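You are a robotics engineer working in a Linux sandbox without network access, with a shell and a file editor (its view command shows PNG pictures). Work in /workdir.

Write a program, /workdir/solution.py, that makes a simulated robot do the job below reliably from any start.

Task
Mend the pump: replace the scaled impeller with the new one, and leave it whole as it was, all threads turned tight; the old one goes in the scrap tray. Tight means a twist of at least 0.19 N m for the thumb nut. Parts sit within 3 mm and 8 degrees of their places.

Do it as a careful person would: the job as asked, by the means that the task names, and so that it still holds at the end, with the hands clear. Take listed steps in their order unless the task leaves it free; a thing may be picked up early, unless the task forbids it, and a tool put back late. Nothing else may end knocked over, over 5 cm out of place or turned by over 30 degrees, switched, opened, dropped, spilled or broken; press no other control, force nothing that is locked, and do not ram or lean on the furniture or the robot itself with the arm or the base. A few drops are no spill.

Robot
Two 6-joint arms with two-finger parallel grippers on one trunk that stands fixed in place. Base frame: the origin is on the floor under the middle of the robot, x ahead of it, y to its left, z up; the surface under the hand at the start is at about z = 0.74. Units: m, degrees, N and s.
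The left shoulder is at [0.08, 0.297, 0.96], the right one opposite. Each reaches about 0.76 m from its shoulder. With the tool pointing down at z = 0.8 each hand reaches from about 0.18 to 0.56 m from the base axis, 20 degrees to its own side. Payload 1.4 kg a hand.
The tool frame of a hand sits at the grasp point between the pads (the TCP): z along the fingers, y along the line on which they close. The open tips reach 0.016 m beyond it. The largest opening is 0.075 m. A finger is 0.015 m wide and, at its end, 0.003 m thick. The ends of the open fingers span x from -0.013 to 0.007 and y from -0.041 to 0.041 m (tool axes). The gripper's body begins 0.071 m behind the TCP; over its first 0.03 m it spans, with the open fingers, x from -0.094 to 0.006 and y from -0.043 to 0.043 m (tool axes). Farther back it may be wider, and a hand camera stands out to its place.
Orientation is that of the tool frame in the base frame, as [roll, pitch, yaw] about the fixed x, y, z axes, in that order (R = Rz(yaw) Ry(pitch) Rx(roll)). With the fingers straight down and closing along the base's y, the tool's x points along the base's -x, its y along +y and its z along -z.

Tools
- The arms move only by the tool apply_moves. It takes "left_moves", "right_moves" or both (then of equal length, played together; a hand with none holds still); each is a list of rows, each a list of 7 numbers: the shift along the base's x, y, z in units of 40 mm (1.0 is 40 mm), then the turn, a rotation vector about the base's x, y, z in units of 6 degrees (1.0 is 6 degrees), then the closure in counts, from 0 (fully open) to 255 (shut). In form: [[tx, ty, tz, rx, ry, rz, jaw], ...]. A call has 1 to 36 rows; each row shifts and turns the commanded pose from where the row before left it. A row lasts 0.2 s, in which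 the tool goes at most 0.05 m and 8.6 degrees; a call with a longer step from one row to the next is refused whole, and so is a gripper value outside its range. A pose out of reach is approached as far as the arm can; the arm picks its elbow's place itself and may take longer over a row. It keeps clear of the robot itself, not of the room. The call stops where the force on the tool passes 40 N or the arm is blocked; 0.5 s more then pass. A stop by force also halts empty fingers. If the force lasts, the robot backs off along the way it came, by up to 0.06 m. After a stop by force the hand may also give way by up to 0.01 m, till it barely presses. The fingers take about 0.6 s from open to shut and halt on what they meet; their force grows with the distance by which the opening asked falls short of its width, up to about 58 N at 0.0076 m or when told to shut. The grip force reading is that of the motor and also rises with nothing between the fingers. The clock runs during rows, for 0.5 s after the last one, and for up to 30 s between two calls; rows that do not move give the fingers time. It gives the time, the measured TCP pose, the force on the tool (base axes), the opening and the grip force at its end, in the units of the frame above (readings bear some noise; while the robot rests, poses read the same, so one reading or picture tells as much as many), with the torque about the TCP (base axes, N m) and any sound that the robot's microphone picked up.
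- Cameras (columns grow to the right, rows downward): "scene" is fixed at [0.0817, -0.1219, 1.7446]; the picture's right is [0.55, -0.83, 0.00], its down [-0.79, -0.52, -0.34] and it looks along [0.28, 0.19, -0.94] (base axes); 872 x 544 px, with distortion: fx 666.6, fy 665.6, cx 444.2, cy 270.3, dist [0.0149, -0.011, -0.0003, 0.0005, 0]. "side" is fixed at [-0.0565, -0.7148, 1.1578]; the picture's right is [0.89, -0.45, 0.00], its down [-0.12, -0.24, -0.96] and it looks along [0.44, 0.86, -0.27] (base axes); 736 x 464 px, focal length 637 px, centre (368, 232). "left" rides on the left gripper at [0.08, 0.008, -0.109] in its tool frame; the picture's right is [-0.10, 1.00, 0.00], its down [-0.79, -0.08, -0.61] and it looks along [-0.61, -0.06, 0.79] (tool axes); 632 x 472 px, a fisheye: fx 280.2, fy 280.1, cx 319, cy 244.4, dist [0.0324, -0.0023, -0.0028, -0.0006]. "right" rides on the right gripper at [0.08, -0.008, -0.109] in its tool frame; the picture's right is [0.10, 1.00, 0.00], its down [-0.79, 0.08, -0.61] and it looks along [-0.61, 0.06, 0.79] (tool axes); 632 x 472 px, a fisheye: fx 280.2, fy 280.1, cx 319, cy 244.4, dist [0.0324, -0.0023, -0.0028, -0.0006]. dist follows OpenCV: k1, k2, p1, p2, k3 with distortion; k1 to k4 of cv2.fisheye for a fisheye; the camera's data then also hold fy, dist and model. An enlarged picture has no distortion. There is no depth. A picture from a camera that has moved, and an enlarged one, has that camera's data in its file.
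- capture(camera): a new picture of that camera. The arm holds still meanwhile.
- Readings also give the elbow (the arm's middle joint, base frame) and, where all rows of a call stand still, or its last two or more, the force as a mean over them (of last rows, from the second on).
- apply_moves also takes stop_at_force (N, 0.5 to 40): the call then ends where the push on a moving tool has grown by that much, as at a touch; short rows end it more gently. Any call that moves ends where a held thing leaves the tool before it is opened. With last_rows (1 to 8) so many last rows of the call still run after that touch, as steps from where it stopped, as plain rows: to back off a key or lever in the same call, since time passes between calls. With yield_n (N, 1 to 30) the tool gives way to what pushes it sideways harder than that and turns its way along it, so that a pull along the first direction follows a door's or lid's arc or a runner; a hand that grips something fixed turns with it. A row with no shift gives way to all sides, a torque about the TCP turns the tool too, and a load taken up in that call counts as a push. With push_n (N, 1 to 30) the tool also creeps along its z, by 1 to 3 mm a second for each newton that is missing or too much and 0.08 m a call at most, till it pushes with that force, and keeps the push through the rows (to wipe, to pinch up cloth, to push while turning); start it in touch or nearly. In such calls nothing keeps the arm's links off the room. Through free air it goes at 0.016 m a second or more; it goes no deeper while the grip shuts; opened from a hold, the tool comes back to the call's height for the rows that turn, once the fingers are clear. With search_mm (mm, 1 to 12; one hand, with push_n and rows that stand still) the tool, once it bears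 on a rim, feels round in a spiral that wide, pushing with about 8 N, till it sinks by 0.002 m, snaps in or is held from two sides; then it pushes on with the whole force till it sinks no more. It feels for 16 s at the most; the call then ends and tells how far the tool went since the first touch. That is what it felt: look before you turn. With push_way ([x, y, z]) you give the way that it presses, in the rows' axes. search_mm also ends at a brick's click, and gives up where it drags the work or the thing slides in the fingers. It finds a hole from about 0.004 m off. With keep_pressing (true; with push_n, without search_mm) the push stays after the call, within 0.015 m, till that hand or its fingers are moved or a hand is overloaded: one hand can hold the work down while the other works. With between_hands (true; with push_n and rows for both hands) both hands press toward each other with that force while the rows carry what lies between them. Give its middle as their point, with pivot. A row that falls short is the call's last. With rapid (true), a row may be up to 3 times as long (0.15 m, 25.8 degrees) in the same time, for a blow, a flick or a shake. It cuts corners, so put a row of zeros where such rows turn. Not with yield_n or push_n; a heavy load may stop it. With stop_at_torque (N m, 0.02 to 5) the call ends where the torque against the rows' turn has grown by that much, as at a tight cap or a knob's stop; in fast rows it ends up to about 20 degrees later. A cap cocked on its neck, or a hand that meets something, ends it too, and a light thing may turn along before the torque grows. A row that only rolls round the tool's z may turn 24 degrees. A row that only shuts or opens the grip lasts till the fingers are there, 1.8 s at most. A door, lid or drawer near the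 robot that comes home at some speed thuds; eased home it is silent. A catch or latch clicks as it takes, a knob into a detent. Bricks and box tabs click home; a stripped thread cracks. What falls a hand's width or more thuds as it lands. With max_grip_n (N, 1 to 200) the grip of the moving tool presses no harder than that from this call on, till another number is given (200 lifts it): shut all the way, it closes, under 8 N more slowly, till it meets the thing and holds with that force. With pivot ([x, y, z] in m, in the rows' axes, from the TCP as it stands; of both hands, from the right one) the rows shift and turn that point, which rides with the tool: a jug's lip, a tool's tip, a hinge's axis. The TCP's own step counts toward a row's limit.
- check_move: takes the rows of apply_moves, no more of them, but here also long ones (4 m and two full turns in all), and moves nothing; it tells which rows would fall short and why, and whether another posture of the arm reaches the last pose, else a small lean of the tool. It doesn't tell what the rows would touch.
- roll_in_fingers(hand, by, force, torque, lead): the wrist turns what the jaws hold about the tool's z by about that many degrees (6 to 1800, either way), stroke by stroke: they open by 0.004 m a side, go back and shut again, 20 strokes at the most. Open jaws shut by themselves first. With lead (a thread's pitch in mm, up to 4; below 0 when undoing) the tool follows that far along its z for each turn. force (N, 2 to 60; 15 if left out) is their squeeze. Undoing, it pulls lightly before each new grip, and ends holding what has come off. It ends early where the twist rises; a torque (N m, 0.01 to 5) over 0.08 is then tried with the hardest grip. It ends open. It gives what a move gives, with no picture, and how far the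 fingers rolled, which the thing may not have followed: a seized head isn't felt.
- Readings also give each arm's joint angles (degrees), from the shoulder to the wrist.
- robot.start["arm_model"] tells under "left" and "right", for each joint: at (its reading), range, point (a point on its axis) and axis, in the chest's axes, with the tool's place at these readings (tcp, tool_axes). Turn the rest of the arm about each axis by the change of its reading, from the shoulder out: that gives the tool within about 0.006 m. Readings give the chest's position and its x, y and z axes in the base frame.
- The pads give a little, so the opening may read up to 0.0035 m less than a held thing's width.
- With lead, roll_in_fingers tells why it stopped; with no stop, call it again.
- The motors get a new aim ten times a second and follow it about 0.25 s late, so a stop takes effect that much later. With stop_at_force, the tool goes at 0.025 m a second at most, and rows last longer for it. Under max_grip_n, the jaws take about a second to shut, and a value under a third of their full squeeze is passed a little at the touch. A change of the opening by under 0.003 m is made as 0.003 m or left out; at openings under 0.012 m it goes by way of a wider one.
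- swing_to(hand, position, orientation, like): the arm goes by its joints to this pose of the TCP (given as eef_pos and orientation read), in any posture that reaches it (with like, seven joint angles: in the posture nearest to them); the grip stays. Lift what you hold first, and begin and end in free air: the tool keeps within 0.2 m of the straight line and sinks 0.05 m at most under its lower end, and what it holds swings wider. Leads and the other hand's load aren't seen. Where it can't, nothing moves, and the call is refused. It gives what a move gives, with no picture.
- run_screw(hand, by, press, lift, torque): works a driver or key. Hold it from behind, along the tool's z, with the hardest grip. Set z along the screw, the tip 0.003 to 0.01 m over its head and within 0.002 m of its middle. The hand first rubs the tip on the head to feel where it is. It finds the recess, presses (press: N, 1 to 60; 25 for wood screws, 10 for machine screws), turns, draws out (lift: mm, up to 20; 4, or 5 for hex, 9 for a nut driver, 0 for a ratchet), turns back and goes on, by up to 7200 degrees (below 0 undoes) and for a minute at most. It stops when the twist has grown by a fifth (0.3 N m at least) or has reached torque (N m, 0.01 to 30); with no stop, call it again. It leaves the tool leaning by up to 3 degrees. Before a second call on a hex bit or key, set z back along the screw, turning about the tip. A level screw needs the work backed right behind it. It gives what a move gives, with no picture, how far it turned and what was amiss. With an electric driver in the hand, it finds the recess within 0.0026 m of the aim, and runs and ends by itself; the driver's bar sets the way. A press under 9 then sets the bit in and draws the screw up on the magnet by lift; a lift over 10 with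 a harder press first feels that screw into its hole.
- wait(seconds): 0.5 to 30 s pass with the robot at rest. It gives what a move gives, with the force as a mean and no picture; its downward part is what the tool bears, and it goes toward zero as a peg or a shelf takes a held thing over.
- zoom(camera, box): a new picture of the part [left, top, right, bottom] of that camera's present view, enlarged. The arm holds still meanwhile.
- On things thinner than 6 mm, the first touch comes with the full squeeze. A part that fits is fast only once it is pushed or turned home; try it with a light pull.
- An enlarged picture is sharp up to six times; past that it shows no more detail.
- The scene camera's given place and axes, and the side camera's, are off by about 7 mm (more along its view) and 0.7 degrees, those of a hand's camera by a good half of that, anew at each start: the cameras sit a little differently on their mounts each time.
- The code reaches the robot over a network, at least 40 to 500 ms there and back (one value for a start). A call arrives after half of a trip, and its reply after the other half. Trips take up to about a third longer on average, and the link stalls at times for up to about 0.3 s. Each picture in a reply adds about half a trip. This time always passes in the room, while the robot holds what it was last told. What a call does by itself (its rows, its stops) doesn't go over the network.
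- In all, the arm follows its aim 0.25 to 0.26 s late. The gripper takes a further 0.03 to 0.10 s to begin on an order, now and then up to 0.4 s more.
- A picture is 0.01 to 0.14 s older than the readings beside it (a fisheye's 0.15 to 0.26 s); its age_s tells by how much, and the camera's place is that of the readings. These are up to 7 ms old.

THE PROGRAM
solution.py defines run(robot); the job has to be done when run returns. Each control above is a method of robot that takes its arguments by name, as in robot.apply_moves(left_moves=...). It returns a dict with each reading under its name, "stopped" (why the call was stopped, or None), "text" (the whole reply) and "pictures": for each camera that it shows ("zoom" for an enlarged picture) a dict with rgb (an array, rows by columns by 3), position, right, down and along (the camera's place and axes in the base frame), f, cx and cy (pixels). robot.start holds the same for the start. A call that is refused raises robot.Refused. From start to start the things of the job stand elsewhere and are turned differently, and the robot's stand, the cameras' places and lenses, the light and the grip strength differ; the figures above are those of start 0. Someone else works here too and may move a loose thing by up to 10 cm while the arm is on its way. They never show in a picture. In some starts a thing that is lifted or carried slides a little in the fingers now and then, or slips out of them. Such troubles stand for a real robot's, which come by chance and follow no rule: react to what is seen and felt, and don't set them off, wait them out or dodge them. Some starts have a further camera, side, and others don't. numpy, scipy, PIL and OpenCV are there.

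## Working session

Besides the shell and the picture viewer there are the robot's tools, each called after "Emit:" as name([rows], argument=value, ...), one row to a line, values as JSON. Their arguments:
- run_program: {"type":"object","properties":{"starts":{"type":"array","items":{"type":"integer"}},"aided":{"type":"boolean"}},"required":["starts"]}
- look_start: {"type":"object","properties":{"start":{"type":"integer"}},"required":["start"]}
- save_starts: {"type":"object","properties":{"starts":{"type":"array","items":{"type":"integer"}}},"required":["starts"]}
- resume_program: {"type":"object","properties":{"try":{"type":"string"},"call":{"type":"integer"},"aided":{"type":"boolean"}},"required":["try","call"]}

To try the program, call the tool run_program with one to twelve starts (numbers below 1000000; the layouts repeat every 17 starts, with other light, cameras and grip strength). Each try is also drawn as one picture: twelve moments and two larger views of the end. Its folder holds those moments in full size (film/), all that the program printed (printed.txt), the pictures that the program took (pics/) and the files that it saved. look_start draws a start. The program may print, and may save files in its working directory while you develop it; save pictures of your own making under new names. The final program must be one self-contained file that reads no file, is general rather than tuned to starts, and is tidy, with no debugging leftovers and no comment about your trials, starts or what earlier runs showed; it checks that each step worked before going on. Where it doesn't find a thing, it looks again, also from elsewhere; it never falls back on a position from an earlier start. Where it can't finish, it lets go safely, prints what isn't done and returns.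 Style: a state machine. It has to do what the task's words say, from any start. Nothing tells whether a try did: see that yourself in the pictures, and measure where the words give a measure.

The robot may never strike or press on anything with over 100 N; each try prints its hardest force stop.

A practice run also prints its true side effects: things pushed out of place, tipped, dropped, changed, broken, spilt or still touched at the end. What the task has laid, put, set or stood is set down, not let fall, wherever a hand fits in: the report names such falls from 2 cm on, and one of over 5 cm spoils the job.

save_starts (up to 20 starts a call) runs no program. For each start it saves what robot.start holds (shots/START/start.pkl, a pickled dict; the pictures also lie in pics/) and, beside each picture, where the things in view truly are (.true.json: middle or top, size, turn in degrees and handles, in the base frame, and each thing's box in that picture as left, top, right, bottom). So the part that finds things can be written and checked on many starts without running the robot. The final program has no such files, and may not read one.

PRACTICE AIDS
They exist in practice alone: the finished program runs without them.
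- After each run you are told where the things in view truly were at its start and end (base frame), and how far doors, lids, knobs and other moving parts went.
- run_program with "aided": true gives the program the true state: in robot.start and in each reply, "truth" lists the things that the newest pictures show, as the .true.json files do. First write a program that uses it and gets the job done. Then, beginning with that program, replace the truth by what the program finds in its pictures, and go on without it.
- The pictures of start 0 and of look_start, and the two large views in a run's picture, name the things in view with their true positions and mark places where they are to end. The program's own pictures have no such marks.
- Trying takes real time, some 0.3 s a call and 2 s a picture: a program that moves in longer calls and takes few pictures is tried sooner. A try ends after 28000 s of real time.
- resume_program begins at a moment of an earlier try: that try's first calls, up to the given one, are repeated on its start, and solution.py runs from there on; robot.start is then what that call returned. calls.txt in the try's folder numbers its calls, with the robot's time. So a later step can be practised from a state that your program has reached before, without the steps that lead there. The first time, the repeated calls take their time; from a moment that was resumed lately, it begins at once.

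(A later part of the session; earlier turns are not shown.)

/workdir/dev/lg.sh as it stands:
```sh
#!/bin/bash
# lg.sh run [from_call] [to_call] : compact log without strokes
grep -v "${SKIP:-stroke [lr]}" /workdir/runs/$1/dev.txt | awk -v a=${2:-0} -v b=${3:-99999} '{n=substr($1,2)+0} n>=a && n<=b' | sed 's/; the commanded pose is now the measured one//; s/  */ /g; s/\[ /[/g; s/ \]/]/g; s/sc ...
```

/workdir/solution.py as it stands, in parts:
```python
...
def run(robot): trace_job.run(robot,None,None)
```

```bash
cd /workdir; cat > dev/st.sh <<'E'
#!/bin/bash
# st.sh run... : steps and troubles on one line
for r in "$@"; do echo "== $r"; grep -E "STEP|PRINT|!!|Error|END" /workdir/runs/$r/dev.txt | grep -v "RECOVER cpu\|PRINT.*stopped in\|torque against" | sed 's/; the commanded pose is now the measured one//; s/ cpu.*//; s/STEP [0-9]* //; s/ t[0-9]* */ /; s/PRINT [A-Z_]*: /!/; s/stopped in row [0-9]* //; s/ None//; s/the //g' | cut -c1-70 | awk '{printf "%s | ", $0} END {print ""}' | cut -c1-${W:-1500}; done
E
chmod +x dev/st.sh; dev/st.sh 025_start3 025_start7; dev/lg.sh 025_start7 | awk '/FIT_NEW/{p=1} p' | grep -v "sight . True" | sed 's/ yaw -*[0-9.]* rel/ rel/; s/ tilt.*//; s/ n [0-9]*//; s/ drift.*tip/ tip/' | cut -c1-125 | head -90
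```

```text
== 025_start3
c0 FIND_PUMP | c4 FIND_PARTS | c7 CALIBRATE | c30 UNSCREW_NUT | c71 UNSCREW_NUT | c105 !! thud | c106 !fingers did not keep hold of thumb nut | c107 FIND_PARTS | c111 LIFT_HOUSING | c126 SCRAP_OLD | c142 !! (left hand): arm was blocked | c146 SCRAP_OLD | c163 !! (left hand): arm was blocked | c167 SCRAP_OLD | c188 FIT_NEW | c220 FIT_HOUSING | c255 START_NUT | c313 TIGHTEN_NUT | c345 !! (right hand): torque grew by amount asked | c352 START_NUT | c359 !fingers did not close on thumb nut | c360 FIND_PARTS | c363 START_NUT | c370 !there is no place to which to bring thumb nut | c370 START_NUT | c370 !there is no place to which to bring thumb nut | c370 START_NUT | c370 !there is no place to which to bring thumb nut | c370 START_NUT | c370 !there is no place to which to bring thumb nut | c370 START_NUT | c370 !there is no place to which to bring thumb nut | c370 START_NUT | c370 !there is no place to which to bring thumb nut | c370 START_NUT | c370 !there is no place to which to bring thumb nut | c370 START_NUT | c370 !there is no place to which to bring thumb nut | c370 START_NUT | c370 !there is no place to which to bring thumb nut | c370 PRINT Clearing up: there is no place to which to bring thumb nut | c370 PRINT Clearing up: there is no place to which to bring thumb nut | c370 PRINT Clearing up: there is no place to which to bring thumb nut | c370 PRINT Clearing up: there is no place to which to bring thumb nut | c370 PRINT Not done: thumb nuts are not both tight. | c370 END
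== 025_start7
c0 FIND_PUMP | c4 FIND_PARTS | c7 CALIBRATE | c30 UNSCREW_NUT | c72 UNSCREW_NUT | c108 !! thud | c109 !fingers did not keep hold of thumb nut | c110 FIND_PARTS | c117 LIFT_HOUSING | c133 SCRAP_OLD | c152 FIT_NEW | c182 FIT_HOUSING | c222 START_NUT | c265 TIGHTEN_NUT | c297 !! (right hand): torque grew by amount asked | c307 START_NUT | c309 !thumb nut is not where it was | c310 FIND_PARTS | c317 START_NUT | c319 !thumb nut is not where it was | c320 FIND_PARTS | c327 START_NUT | c329 !thumb nut is not where it was | c330 FIND_PARTS | c337 START_NUT | c339 !thumb nut is not where it was | c340 FIND_PARTS | c347 START_NUT | c349 !thumb nut is not where it was | c350 FIND_PARTS | c357 START_NUT | c359 !thumb nut is not where it was | c360 FIND_PARTS | c367 START_NUT | c369 !thumb nut is not where it was | c370 FIND_PARTS | c377 START_NUT | c379 !thumb nut is not where it was | c380 FIND_PARTS | c387 START_NUT | c389 !thumb nut is not where it was | c390 FIND_PARTS | c397 START_NUT | c399 !thumb nut is not where it was | c401 PRINT Not done: thumb nuts are not both tight. | c401 END DONE | 
c152 STEP 9 FIT_NEW cpu 48
c155 spot new impeller 0.96 [-62.3 -207.4 0.6] lean 0.3 yaw 56.5 TRUE [-64. -206. 0.]
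c158 pick r new impeller True tip [-61.5 -206.7 16.2] yaw 12.2 p 15.1 w 15.8 F [-0. 1. 3.] plan [-63.5 -206.2 16.8]
c160 hold 0.95 [-1.7 2.5 125.3] lean 0.4 rel [0.4 0. 12.4] TRUE [-64. -206. 0.]
c165 hold 0.93 [0.3 1. 114.3] lean 0.1 rel [0.4 -0. 12.5] TRUE [-64. -206. 0.]
c172 align [1.8 0.6 108.4] lean 0.6 yaw 90.0 TRUE [-64. -206. 0.]
c175 align [0.8 0.7 107.8] lean 0.5 yaw 90.0 TRUE [-64. -206. 0.]
c177 steered True [-0.2 0.1 101.3] lean 1.0 yaw 89.9 TRUE [-64. -206. 0.]
c177 insert [-0.2 0.1 101.3] lean 1.0 yaw 89.9 tip [0.7 1.1 117.9] yaw 44.8 p 14.1 w 15.8 F [-5. -3. 1.]
c178 press [0.1 -0.2 86.7] lean 0.7 yaw 90.1 tip [0.7 0.7 103.3] yaw 45.0 p 14.9 w 15.8 F [-3. -1. -2.]
c179 let_go [0.1 -0.2 86.7] lean 0.7 yaw 90.1 tip [0.8 0.7 103.3] yaw 45.0 p 14.9 w 29.8 F [-1. -1. -0.]
c182 spot new impeller 0.96 [0.2 -0. 87.3] lean 0.1 yaw 89.2 TRUE [-64. -206. 0.]
c182 STEP 10 FIT_HOUSING cpu 54
c184 spot housing 0.92 [-223.7 31.9 -0.6] lean 0.3 yaw 29.7 TRUE [-14. 0. 80.]
c187 pick r housing True tip [-222.3 35.3 40.3] yaw 59.5 p 14.8 w 28.8 F [-1. 2. 2.] plan [-223. 34. 41.1]
c189 hold 0.97 [-0.5 1. 152.4] lean 0.9 rel [2.1 0.1 6.6] TRUE [-14. 0. 80.]
c194 hold 0.96 [1.3 1.5 141.] lean 0.8 rel [2.1 0.1 6.6] TRUE [-14. 0. 80.]
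c196 align [1.3 1.3 136.2] lean 0.8 yaw 0.1 TRUE [-14. 0. 80.]
c205 align [0.1 1.5 132.2] lean 0.4 yaw -0.0 TRUE [-14. 0. 80.]
c214 align [0.3 0.7 128.7] lean 0.2 yaw -0.1 TRUE [-14. 0. 80.]
c216 steered True [-0.8 0.4 123.9] lean 0.8 yaw -0.1 TRUE [-14. 0. 80.]
c216 insert [-0.8 0.4 123.9] lean 0.8 yaw -0.1 tip [3.3 2.7 165.3] yaw 29.5 p 14.0 w 28.8 F [-3. -2. 0.]
c218 press [-0.3 -0.9 79.6] lean 0.3 yaw 0.4 tip [3.4 1. 121.] yaw 29.9 p 14.6 w 28.8 F [-7. -3. -2.]
c219 let_go [-0.3 -0.9 79.6] lean 0.3 yaw 0.4 tip [3.5 1. 121.4] yaw 30.0 p 14.6 w 43.8 F [0. -0. -0.]
c222 spot housing 0.94 [0. 0. 80.] lean 0.1 yaw 0.1 TRUE [-14. 0. 80.]
c222 STEP 11 START_NUT cpu 58
c224 spot nut 0.99 [-120.2 113.6 -1.] lean 0.4 yaw -76.3 TRUE [-119. 113. 0.]
c227 pick r nut True tip [-118.4 114.3 3.7] yaw 43.7 p 14.9 w 24.4 F [-1. 2. 2.] plan [-119.6 116.9 7.7]
c229 hold 1.00 [2.3 52.4 144.9] lean 0.6 rel [0.9 0. 10.5] TRUE [-2. -54. 127.]
c234 hold 1.00 [2. 52.2 135.3] lean 0.5 rel [0.8 0.1 10.5] TRUE [-2. -54. 127.]
c240 align [0.9 54.5 132.9] lean 1.2 yaw -74.6 TRUE [-2. -54. 127.]
c244 align [1.2 54.8 133.5] lean 1.3 yaw -74.6 TRUE [-2. -54. 127.]
c253 align [-0.1 54.2 131.2] lean 1.3 yaw -74.7 TRUE [-2. -54. 127.]
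c255 align [0.6 54. 128.5] lean 1.2 yaw -74.8 TRUE [-2. -54. 127.]
c258 align [0.4 54.2 122.3] lean 1.4 yaw -74.7 TRUE [-2. -54. 127.]
c260 steered True [0.2 55. 121.6] lean 1.4 yaw -74.7 TRUE [-2. -54. 127.]
c260 insert [0.2 55. 121.6] lean 1.4 yaw -74.7 tip [1.7 56.3 126.7] yaw 45.3 p 14.4 w 24.4 F [-4. -3. -0.]
c261 press [0.4 54.5 122.2] lean 0.6 yaw -74.8 tip [1.8 55.8 127.3] yaw 45.2 p 15.1 w 24.4 F [11. 8. 3.]
c262 let_go [0.4 54.5 122.2] lean 0.6 yaw -74.8 tip [0.8 54.9 126.8] yaw 45.2 p 14.8 w 38.4 F [-2. -3. -1.]
c265 spot nut 0.99 [0.4 55.3 123.6] lean 0.2 yaw -74.8 TRUE [-2. -54. 127.]
c265 STEP 12 TIGHTEN_NUT cpu 67
c265 strokes right [20. -47. 123.] cpu 0.4
c268 spot nut 0.99 [0.4 54.7 121.5] lean 0.2 yaw -74.8 TRUE [-2. -54. 127.]
c280 spot nut 1.00 [-1.2 54. 119.1] lean 0.3 yaw -74.8 TRUE [-2. -54. 127.]
c291 spot nut 1.00 [-0.7 53.3 117.2] lean 0.1 yaw -74.8 TRUE [-2. -54. 127.]
c297 !! stopped in row 11 (right hand): the torque grew by the amount asked None
c300 wring r z 116.1 tz 0.26 net 0.18 tip [-1.1 56.5 121.4] yaw 54.5 p 19.4 w 24.6 F [1. -1. -0.]
c301 wring r z 116.1 tz 0.35 net 0.27 tip [-0.9 56.2 121.1] yaw 49.9 p 19.1 w 24.6 F [2. 0. 0.]
c302 wring r z 116.1 tz 0.3 net 0.22 tip [-0.6 55.9 121.2] yaw 45.4 p 19.1 w 24.6 F [6. 4. 2.]
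c303 wring r z 116.1 tz 0.45 net 0.37 tip [-0.8 56.3 121.4] yaw 41.3 p 19.1 w 24.6 F [6. 2. -0.]
c307 spot nut 0.96 [-0.2 54.1 116.2] lean 0.6 yaw -74.8 TRUE [-2. -54. 127.]
c307 STEP 13 START_NUT cpu 70
c309 spot nut TROUBLE 0.61 None TRUE [-2. -54. 127.]
c309 pick r nut TROUBLE tip [-179. -96.7 51.8] yaw 44.9 p 14.3 w 37.6 F [3. 1. 2.] plan [-180. -97.6 6.]
c309 PRINT START_NUT: the nut is not where it was
c309 STEP 14 RECOVER cpu 73
c310 STEP 15 FIND_PARTS cpu 73
c317 find nut scene 0.75 [-180.6 -98.4 0.3] lean 1.8 yaw 0.0 TRUE [-119. 113. 0.]
c317 STEP 16 START_NUT cpu 91
c319 spot nut TROUBLE 0.62 None TRUE [-2. -54. 127.]
c319 pick r nut TROUBLE tip [-178.6 -94.3 53.1] yaw 44.8 p 15.2 w 37.6 F [-2. -2. 3.] plan [-180.1 -97.6 6.]
c319 PRINT START_NUT: the nut is not where it was
c319 STEP 17 RECOVER cpu 94
c320 STEP 18 FIND_PARTS cpu 94
c327 find nut scene 0.69 [-180.7 -98.4 0.3] lean 1.7 yaw -0.0 TRUE [-119. 113. 0.]
c327 STEP 19 START_NUT cpu 111
c329 spot nut TROUBLE 0.62 None TRUE [-2. -54. 127.]
c329 pick r nut TROUBLE tip [-180.4 -95.2 51.3] yaw 44.6 p 15.0 w 37.6 F [2. 1. 1.] plan [-180.1 -97.7 6.]
c329 PRINT START_NUT: the nut is not where it was
c329 STEP 20 RECOVER cpu 114
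c330 STEP 21 FIND_PARTS cpu 114
c337 find nut scene 0.72 [-180.7 -98.4 0.3] lean 1.7 yaw 0.0 TRUE [-119. 113. 0.]
c337 STEP 22 START_NUT cpu 130
c339 spot nut TROUBLE 0.64 None TRUE [-2. -54. 127.]
c339 pick r nut TROUBLE tip [-179. -94.2 52.2] yaw 44.7 p 15.2 w 37.6 F [0. -0. 4.] plan [-180.1 -97.7 5.9]
c339 PRINT START_NUT: the nut is not where it was
c339 STEP 23 RECOVER cpu 132
c340 STEP 24 FIND_PARTS cpu 132
c347 find nut scene 0.74 [-180.8 -98.5 0.1] lean 1.6 yaw -0.0 TRUE [-119. 113. 0.]
c347 STEP 25 START_NUT cpu 148
c349 spot nut TROUBLE 0.63 None TRUE [-2. -54. 127.]
c349 pick r nut TROUBLE tip [-181.4 -95. 50.9] yaw 44.6 p 15.0 w 37.6 F [1. -0. 3.] plan [-180.2 -97.7 5.7]
c349 PRINT START_NUT: the nut is not where it was
c349 STEP 26 RECOVER cpu 151
c350 STEP 27 FIND_PARTS cpu 151
c357 find nut scene 0.73 [-180.5 -98.4 0.3] lean 2.2 yaw 0.1 TRUE [-119. 113. 0.]
c357 STEP 28 START_NUT cpu 168
c359 spot nut TROUBLE 0.65 None TRUE [-2. -54. 127.]
c359 pick r nut TROUBLE tip [-180.5 -95. 51.8] yaw 44.8 p 15.1 w 37.6 F [2. -0. 2.] plan [-180. -97.6 6.]
c359 PRINT START_NUT: the nut is not where it was
```

```bash
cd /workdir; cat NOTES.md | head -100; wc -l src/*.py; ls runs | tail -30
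```

```text
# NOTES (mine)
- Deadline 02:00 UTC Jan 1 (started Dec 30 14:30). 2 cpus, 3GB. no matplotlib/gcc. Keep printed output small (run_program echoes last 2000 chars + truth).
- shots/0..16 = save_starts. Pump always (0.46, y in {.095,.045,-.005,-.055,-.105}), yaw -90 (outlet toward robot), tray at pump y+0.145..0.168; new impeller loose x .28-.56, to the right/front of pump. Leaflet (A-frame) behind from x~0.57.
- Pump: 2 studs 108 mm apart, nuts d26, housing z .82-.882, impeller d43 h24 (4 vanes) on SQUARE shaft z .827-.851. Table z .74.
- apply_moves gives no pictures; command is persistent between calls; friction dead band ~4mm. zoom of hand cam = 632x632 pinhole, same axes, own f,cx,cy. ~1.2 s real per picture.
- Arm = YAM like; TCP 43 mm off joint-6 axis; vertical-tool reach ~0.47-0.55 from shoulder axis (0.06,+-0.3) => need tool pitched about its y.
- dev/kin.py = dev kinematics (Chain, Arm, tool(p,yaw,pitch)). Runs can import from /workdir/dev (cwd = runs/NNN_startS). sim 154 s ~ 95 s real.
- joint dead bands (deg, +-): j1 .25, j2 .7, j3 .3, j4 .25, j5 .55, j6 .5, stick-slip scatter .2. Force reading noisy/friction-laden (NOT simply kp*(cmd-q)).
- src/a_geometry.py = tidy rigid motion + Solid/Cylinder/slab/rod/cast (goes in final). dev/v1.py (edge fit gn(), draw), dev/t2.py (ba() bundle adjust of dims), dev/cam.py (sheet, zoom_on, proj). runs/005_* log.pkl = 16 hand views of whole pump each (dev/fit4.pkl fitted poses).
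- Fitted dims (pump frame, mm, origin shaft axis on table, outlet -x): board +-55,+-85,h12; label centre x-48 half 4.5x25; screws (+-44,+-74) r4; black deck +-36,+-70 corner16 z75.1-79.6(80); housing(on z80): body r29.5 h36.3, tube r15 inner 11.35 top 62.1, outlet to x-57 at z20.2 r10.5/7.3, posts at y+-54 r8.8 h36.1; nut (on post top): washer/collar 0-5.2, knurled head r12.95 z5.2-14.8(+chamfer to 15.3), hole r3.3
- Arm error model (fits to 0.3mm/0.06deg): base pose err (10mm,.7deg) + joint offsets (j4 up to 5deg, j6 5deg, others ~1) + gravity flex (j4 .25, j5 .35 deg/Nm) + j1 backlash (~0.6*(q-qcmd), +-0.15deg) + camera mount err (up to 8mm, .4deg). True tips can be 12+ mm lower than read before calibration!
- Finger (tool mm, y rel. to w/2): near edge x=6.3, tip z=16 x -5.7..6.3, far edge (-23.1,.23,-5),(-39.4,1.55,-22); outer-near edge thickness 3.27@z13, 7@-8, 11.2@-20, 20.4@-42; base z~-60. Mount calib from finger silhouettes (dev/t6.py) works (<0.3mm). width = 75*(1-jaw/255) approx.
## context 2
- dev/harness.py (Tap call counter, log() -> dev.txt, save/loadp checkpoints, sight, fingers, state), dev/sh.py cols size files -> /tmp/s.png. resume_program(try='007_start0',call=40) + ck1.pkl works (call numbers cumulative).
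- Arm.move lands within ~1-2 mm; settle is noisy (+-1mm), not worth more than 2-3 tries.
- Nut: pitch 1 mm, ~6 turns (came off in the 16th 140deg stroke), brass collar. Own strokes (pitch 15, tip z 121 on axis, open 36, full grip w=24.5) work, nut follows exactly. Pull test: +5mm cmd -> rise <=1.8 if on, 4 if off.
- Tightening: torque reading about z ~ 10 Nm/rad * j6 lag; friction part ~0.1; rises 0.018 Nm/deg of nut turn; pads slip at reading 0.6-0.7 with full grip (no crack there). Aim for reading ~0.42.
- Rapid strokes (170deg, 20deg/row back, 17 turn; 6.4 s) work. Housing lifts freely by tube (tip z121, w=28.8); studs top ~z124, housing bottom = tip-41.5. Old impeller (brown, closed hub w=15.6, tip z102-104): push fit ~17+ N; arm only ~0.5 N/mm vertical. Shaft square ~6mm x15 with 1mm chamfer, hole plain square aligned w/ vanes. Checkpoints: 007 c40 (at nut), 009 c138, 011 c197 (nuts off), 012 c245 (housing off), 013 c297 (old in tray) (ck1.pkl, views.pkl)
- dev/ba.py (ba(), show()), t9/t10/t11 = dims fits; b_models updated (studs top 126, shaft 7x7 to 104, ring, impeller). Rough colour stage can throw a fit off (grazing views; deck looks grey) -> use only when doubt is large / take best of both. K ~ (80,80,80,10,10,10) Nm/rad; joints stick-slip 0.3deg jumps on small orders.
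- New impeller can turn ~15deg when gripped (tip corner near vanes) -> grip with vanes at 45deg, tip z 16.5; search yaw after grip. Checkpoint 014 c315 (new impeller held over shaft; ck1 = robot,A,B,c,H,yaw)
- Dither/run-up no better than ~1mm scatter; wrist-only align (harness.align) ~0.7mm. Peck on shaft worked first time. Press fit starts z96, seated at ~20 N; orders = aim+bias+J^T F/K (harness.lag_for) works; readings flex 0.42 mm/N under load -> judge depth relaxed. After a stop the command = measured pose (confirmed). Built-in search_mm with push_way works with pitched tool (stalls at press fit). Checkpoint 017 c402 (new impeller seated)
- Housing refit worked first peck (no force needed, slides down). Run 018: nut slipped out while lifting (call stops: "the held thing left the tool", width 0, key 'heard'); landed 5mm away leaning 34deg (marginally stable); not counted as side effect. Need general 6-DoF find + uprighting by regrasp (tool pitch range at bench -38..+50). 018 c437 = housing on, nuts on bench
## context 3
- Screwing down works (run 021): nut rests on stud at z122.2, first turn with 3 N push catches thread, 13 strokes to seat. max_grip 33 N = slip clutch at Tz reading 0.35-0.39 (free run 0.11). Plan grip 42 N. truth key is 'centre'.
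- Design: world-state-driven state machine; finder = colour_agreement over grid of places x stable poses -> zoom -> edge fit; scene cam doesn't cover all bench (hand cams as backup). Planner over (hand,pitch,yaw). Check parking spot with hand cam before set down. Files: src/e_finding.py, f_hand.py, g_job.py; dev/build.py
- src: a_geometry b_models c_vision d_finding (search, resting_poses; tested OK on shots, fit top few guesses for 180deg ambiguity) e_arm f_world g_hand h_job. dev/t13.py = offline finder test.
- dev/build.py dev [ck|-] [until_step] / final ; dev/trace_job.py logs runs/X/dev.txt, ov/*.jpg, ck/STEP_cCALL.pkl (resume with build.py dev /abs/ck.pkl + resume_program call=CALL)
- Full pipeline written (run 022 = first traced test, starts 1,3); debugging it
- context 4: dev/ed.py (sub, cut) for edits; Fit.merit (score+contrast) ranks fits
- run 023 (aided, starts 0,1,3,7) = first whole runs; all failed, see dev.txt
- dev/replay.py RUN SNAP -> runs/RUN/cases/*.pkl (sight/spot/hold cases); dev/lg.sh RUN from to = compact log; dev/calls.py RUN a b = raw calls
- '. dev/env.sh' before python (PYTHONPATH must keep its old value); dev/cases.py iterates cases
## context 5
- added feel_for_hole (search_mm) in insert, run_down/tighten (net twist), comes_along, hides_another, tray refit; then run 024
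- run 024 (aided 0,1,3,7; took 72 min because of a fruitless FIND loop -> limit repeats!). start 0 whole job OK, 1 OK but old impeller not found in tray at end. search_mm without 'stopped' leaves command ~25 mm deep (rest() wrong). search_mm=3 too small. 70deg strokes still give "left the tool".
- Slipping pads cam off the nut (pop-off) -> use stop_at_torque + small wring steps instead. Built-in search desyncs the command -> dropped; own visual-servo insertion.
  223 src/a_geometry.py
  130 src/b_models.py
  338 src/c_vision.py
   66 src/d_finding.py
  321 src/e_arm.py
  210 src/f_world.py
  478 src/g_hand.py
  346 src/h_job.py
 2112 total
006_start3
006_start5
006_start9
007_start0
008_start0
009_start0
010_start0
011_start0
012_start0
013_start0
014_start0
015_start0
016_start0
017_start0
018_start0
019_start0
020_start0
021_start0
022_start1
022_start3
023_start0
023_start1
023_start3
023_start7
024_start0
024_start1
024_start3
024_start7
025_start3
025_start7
```

```bash
cd /workdir; cat src/h_job.py
```

```text
# ---------------------------------------------------------------- the job

class State(Enum):
    FIND_PUMP = auto()
    FIND_PARTS = auto()
    CALIBRATE = auto()
    UNSCREW_NUT = auto()
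    LIFT_HOUSING = auto()
    SCRAP_OLD = auto()
    FIT_NEW = auto()
    FIT_HOUSING = auto()
    START_NUT = auto()
    TIGHTEN_NUT = auto()
    INSPECT = auto()
    RECOVER = auto()
    DONE = auto()


class Job:
    """The state machine. Which state comes next follows from where the parts are."""

    RELAY = 7.0     # the cost of putting a part down on the way, to take it anew
    PATIENCE = 70   # how many steps may be spent in all
    TRIES = {State.FIND_PUMP: 3, State.FIND_PARTS: 3}   # how often a state may fail, if not ten times

    def __init__(self, robot):
        self.robot, self.world = robot, World()
        self.scene = Camera(robot, "scene")
        self.hands = [Hand(robot, name, self.world) for name in ("left", "right")]
        self.active = None
        self.pump_found = self.retried = self.inspected = False
        self.tight = []
        self.state, self.steps, self.failures = State.FIND_PUMP, 0, Counter()
        self.handlers = {
            State.FIND_PUMP: self.find_pump, State.FIND_PARTS: self.find_parts, State.CALIBRATE: self.calibrate,
            State.UNSCREW_NUT: self.unscrew_nut, State.LIFT_HOUSING: self.lift_housing,
            State.SCRAP_OLD: self.scrap_old, State.FIT_NEW: self.fit_new, State.FIT_HOUSING: self.fit_housing,
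            State.START_NUT: self.start_nut, State.TIGHTEN_NUT: self.tighten_nut,
            State.INSPECT: self.inspect, State.RECOVER: self.recover}

    def run(self):
        while self.state is not State.DONE and self.steps < self.PATIENCE:
            self.step()
        self.finish()

    def step(self):
        self.steps += 1
        try:
            self.handlers[self.state]()
            self.state = self.next_state()
        except (Trouble, self.robot.Refused) as trouble:
            print(f"{self.state.name}: {trouble}")
            self.failures[self.state] += 1
            self.state = State.RECOVER if self.failures[self.state] < self.TRIES.get(self.state, 10) else State.DONE

    def next_state(self):
        world = self.world
        if not self.pump_found:
            return State.FIND_PUMP
        if any(part.frame is None for part in world.parts):
            return State.FIND_PARTS
        if not all(hand.calibrated for hand in self.hands):
            return State.CALIBRATE
        if not (world.new.seated and world.scrapped):
            if not world.new.seated and any(nut.mounted or nut.holder for nut in world.nuts):
                return State.UNSCREW_NUT
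            if not world.new.seated and (world.housing.mounted or world.housing.holder):
                return State.LIFT_HOUSING
            return State.FIT_NEW if world.scrapped or world.new.holder else State.SCRAP_OLD
        if not world.housing.seated:
            return State.FIT_HOUSING
        if self.loose_nuts() and not any(nut.holder for nut in world.nuts):
            return State.TIGHTEN_NUT
        if not all(nut.mounted for nut in world.nuts):
            return State.START_NUT
        return State.DONE if self.inspected else State.INSPECT

    def loose_nuts(self):
        return [nut for nut in self.world.nuts if nut.mounted and nut not in self.tight]

    # ------------------------------------------------------------ looking round

    def use(self, hand):
        """Makes a hand the one that works, with the other out of its way."""
        for other in self.hands:
            if other is not hand:
                other.park()
        self.active = hand
        if self.pump_found and not hand.calibrated and not hand.part:
            hand.calibrate()
        return hand

    def calibrate(self):
        for hand in self.hands:
            self.use(hand)

    def cameras(self):
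        """The scene camera with both arms out of its view, and then the hands' cameras from several places."""
        for hand in self.hands:
            hand.park()
        yield self.scene
        for place in ((0.27, 0.12, 0.2, -25, 5), (0.30, 0.28, 0.2, 10, 15), (0.40, 0.18, 0.2, -80, 10)):
            for hand in self.hands:
                if not hand.part:
                    self.use(hand).go(hand.station(*place), WIDEST)
                    yield hand.camera

    def find_pump(self):
        places = grid((0.42, 0, BENCH_HEIGHT), (0.2, 0.35), 12 * MM)
        spread = np.r_[8 * MM, 8 * MM, 6 * MM, 0.7 * DEG, 0.7 * DEG, 8 * DEG]
        for camera in self.cameras():
            guesses = search(camera.overview(), WHOLE_PUMP, turns_of(np.eye(4), 2 * np.pi, 20 * DEG),
                             places, 12 * MM, camera.body())[:4]
            if not guesses:
                continue
            view = camera.look(guesses[0][:3, 3] + Z * 70 * MM, 130 * MM)
            fit = max((locate(view, WHOLE_PUMP, guess, spread, camera.body()) for guess in guesses), key=MERIT)
            if fit.score > FITS:
                base = inverse(upright(np.r_[fit.frame[:2, 3], BENCH_HEIGHT], heading(fit.frame)))
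                self.scene.frame = (inverse(fit.frame) if camera is self.scene else base) @ self.scene.frame
                for hand in self.hands:
                    hand.calibration.base = base
                self.pump_found = True
                return
        raise Trouble("the pump is not to be seen")

    def find_parts(self):
        """Looks for every part whose place is not known, and maps the bench."""
        world = self.world
        for camera in self.cameras():
            view = camera.overview()
            for part in world.parts:
                if part.frame is None:
                    self.find(part, camera, view)
            if camera is self.scene:
                world.bench = BenchMap(view, world.bodies())
            if all(part.frame is not None for part in world.parts):
                return
        raise Trouble("a part is not to be seen")

    def find(self, part, camera, view):
        world, shape = self.world, part.shape
        step = max(4 * MM, shape.radius / 6)
        places = world.surface(grid((-0.06, 0, 0), (0.26, 0.45), step), part)
        others = world.bodies([part]) + camera.body()
        places = places[~world.hides_another(part, places + shape.balance, view.eye)]
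        guesses = search(view, part.solids, shape.turns(np.eye(4), 2 * step), places, step, others, count=4)
        guesses = apart(guesses, 20 * MM)[:4] + ([] if part.last_seen is None else [part.last_seen])
        best = Fit(None)
        for guess in guesses:
            if best.score < SURE:
                centre, radius = guess[:3, 3], 10 * MM + shape.radius / 2
                close = camera.look(centre + Z * shape.height / 2, shape.radius + 2 * radius)
                best = max(best, identify(close, part, centre, radius, world, camera.body()), key=MERIT)
        if best.score > shape.fits:
            part.frame = part.last_seen = best.frame

    # ------------------------------------------------------------ moving parts

    def goals_on_bench(self, part, penalty=0.0):
        return [(penalty + 0.3 * rank, upright(spot, yaw)) for rank, spot in enumerate(self.world.spots(part))
                for yaw in np.arange(24) * 15 * DEG]

    def goals_in_tray(self):
        return [(0, self.world.tray.frame @ upright(Z * TRAY_FLOOR * MM, yaw)) for yaw in np.arange(24) * 15 * DEG]

    def goals_on_seat(self, part):
        return [(0, part.seat @ upright((0, 0, 0), yaw))
                for yaw in np.arange(0, 2 * np.pi - 0.01, part.shape.period or 15 * DEG)]

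    def take(self, part, goals):
        """Picks a part up with the hand and the grip that serve best for one of its goals."""
        while not part.holder:
            options = [(hand.awkwardness(tool) + 0.5 * (hand is not self.active), hand, grip, tool)
                       for grip in part.shape.grips for tool in grip.tools(part.frame) for hand in self.hands]
            best, limit = None, 40.0
            for bound, hand, grip, tool in sorted(options, key=lambda option: option[0]):
                if bound >= limit:
                    break
                cost = hand.strain(tool, part, grip) + 0.5 * (hand is not self.active)
                if cost < limit:
                    goal, rest = hand.best_goal(part, grip, inverse(tool) @ part.frame, goals, limit - cost)
                    if goal is not None:
                        best, limit = (hand, grip, tool), cost + rest
            if best is None:
                raise Trouble(f"there is no way to take the {part.name}")
            hand, grip, tool = best
            self.use(hand).pick(part, grip, tool)
        return part.holder

    def bring(self, part, goals):
        """Carries a part to just above the best of its goals. Gives the hand and that goal."""
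        hand = self.take(part, goals)
        if part.shape.grips is IMPELLER_GRIPS and part.is_on(hand.carried):
            hand.pull_off()
        goal = hand.best_goal(part, hand.grip, hand.hold, goals)[0]
        if goal is None:
            raise Trouble(f"there is no place to which to bring the {part.name}")
        height = part.entry + 20 * MM if self.on_seat(part, goal) else goal[2, 3] + HOVER
        hand.go(shifted(goal, Z * (height - goal[2, 3])) @ inverse(hand.hold))
        hand.check_hold()
        return hand, goal

    @staticmethod
    def on_seat(part, goal):
        return norm(goal[:3, 3] - part.seat[:3, 3]) < MM

    @staticmethod
    def set_aside(hand, goal):
        if hand.is_bare(goal):
            hand.set_down(goal)

    def fit(self, part, force):
        """Puts a part on its stud or shaft and pushes it down, unless it must first be put down on the way."""
        if part.mounted:
            goal = part.seat @ upright((0, 0, 0), heading(part.frame) - part.yaw_miss(part.frame))
            hand = self.take(part, [(0, goal)])
        else:
            hand, goal = self.bring(part, self.goals_on_seat(part) + self.relay(part))
            if not self.on_seat(part, goal):
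                self.set_aside(hand, goal)
                return
            hand.sight()
            hand.insert(goal)
        if part in self.world.nuts:
            goal = shifted(goal, Z * (NUT_ON_THREAD - goal[2, 3]))
        if part is self.world.housing:
            hand.carry(goal, free=False, step=4 * MM)
        hand.press(goal, force)
        hand.look_back(hand.let_go())

    def relay(self, part):
        return self.goals_on_bench(part, self.RELAY + 0.1 * self.steps)

    def plan_strokes(self, nut):
        """The hand, its pitch and the range of yaws that serve best for turning a nut."""
        options = []
        for hand in self.hands:
            for pitch in np.array([15, 20, 25, 30]) * DEG:
                low, high = hand.sweep(nut, pitch)
                if high - low > 60 * DEG:
                    cost = hand.strain(nut.shape.grips[0].tool(nut.frame, (low + high) / 2, pitch), nut, nut.shape.grips[0])
                    cost += (np.pi - high + low) / (25 * DEG) + 0.5 * (hand is not self.active)
                    options.append((cost, hand, pitch, low, high))
        if not options:
            raise Trouble("a thumb nut is out of reach")
        return min(options, key=lambda option: option[0])[1:]

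    # ------------------------------------------------------------ the states

    def unscrew_nut(self):
        nut = max(self.world.nuts, key=lambda nut: (bool(nut.holder), nut.mounted))
        if nut.mounted:
            hand, *strokes = self.plan_strokes(nut)
            self.use(hand).unscrew(nut, *strokes)
        self.set_aside(*self.bring(nut, self.goals_on_bench(nut)))

    def lift_housing(self):
        housing = self.world.housing
        goals = self.goals_on_bench(housing)
        hand = self.take(housing, goals)
        if housing.is_on(hand.carried) and not hand.comes_along():
            for nut in self.world.nuts:
                nut.frame = None
            raise Trouble("the housing is still held down")
        self.set_aside(*self.bring(housing, goals))

    def scrap_old(self):
        old, tray = self.world.old, self.world.tray
        hand, goal = self.bring(old, self.goals_in_tray() + self.relay(old))
        if norm((goal - tray.frame)[:2, 3]) > MM:
            self.set_aside(hand, goal)
            return
        before = tray.frame
        hand.spot(tray)
        if norm((tray.frame - before)[:2, 3]) < 15 * MM:
            hand.set_down(shifted(goal, (tray.frame - before)[:3, 3]))

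    def fit_new(self):
        self.fit(self.world.new, 33)

    def fit_housing(self):
        self.fit(self.world.housing, 18)

    def start_nut(self):
        nut = max(self.world.nuts, key=lambda nut: (bool(nut.holder), not nut.mounted))
        self.tight = [other for other in self.tight if other is not nut]
        self.fit(nut, 5)

    def tighten_nut(self):
        """A nut that is tight short of its seat comes off again. The first nut is tried anew after the second."""
        nut = self.loose_nuts()[0]
        hand, *strokes = self.plan_strokes(nut)
        self.use(hand).screw_down(nut, *strokes)
        if nut.frame[2, 3] > nut.seat[2, 3] + 3 * MM:
            hand.unscrew(nut, *strokes)
            return
        self.tight.append(nut)
        if len(self.tight) == 2 and not self.retried:
            self.tight, self.retried = [nut], True

    def inspect(self):
        """Has the tray and the old impeller found anew, now that the hands are done."""
        self.world.old.frame = self.world.tray.frame = None
        self.inspected = True

    def recover(self):
        """Sorts out what the hand has after a trouble."""
        hand = self.active
        if hand is None or hand.parked:
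            return
        part = hand.part
        if part and not hand.holds(hand.grip):
            part.last_seen, part.frame = hand.carried, None
            hand.part = part.holder = None
        if not hand.part:
            hand.set_jaw(max(hand.width + 12 * MM, 35 * MM), max_grip_n=FULL_GRIP)
        elif part.is_on(hand.carried):
            hand.look_back(hand.let_go())

    def finish(self):
        """Puts down what is still held, takes the hands away and tells what is not done."""
        for hand in self.hands:
            for _ in range(4):
                try:
                    self.active = hand
                    self.recover()
                    if hand.part:
                        self.set_aside(*self.bring(hand.part, self.goals_on_bench(hand.part)))
                    if not hand.part:
                        hand.park()
                        break
                except (Trouble, self.robot.Refused) as trouble:
                    print(f"Clearing up: {trouble}")
        world = self.world
        for done, what in ((world.scrapped, "the scaled impeller is not in the scrap tray"),
                           (world.new.seated, "the new impeller is not on its shaft"),
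                           (world.housing.seated, "the housing is not in its place"),
                           (len(self.tight) == 2, "the thumb nuts are not both tight")):
            if not done:
                print(f"Not done: {what}.")


def run(robot):
    Job(robot).run()
```

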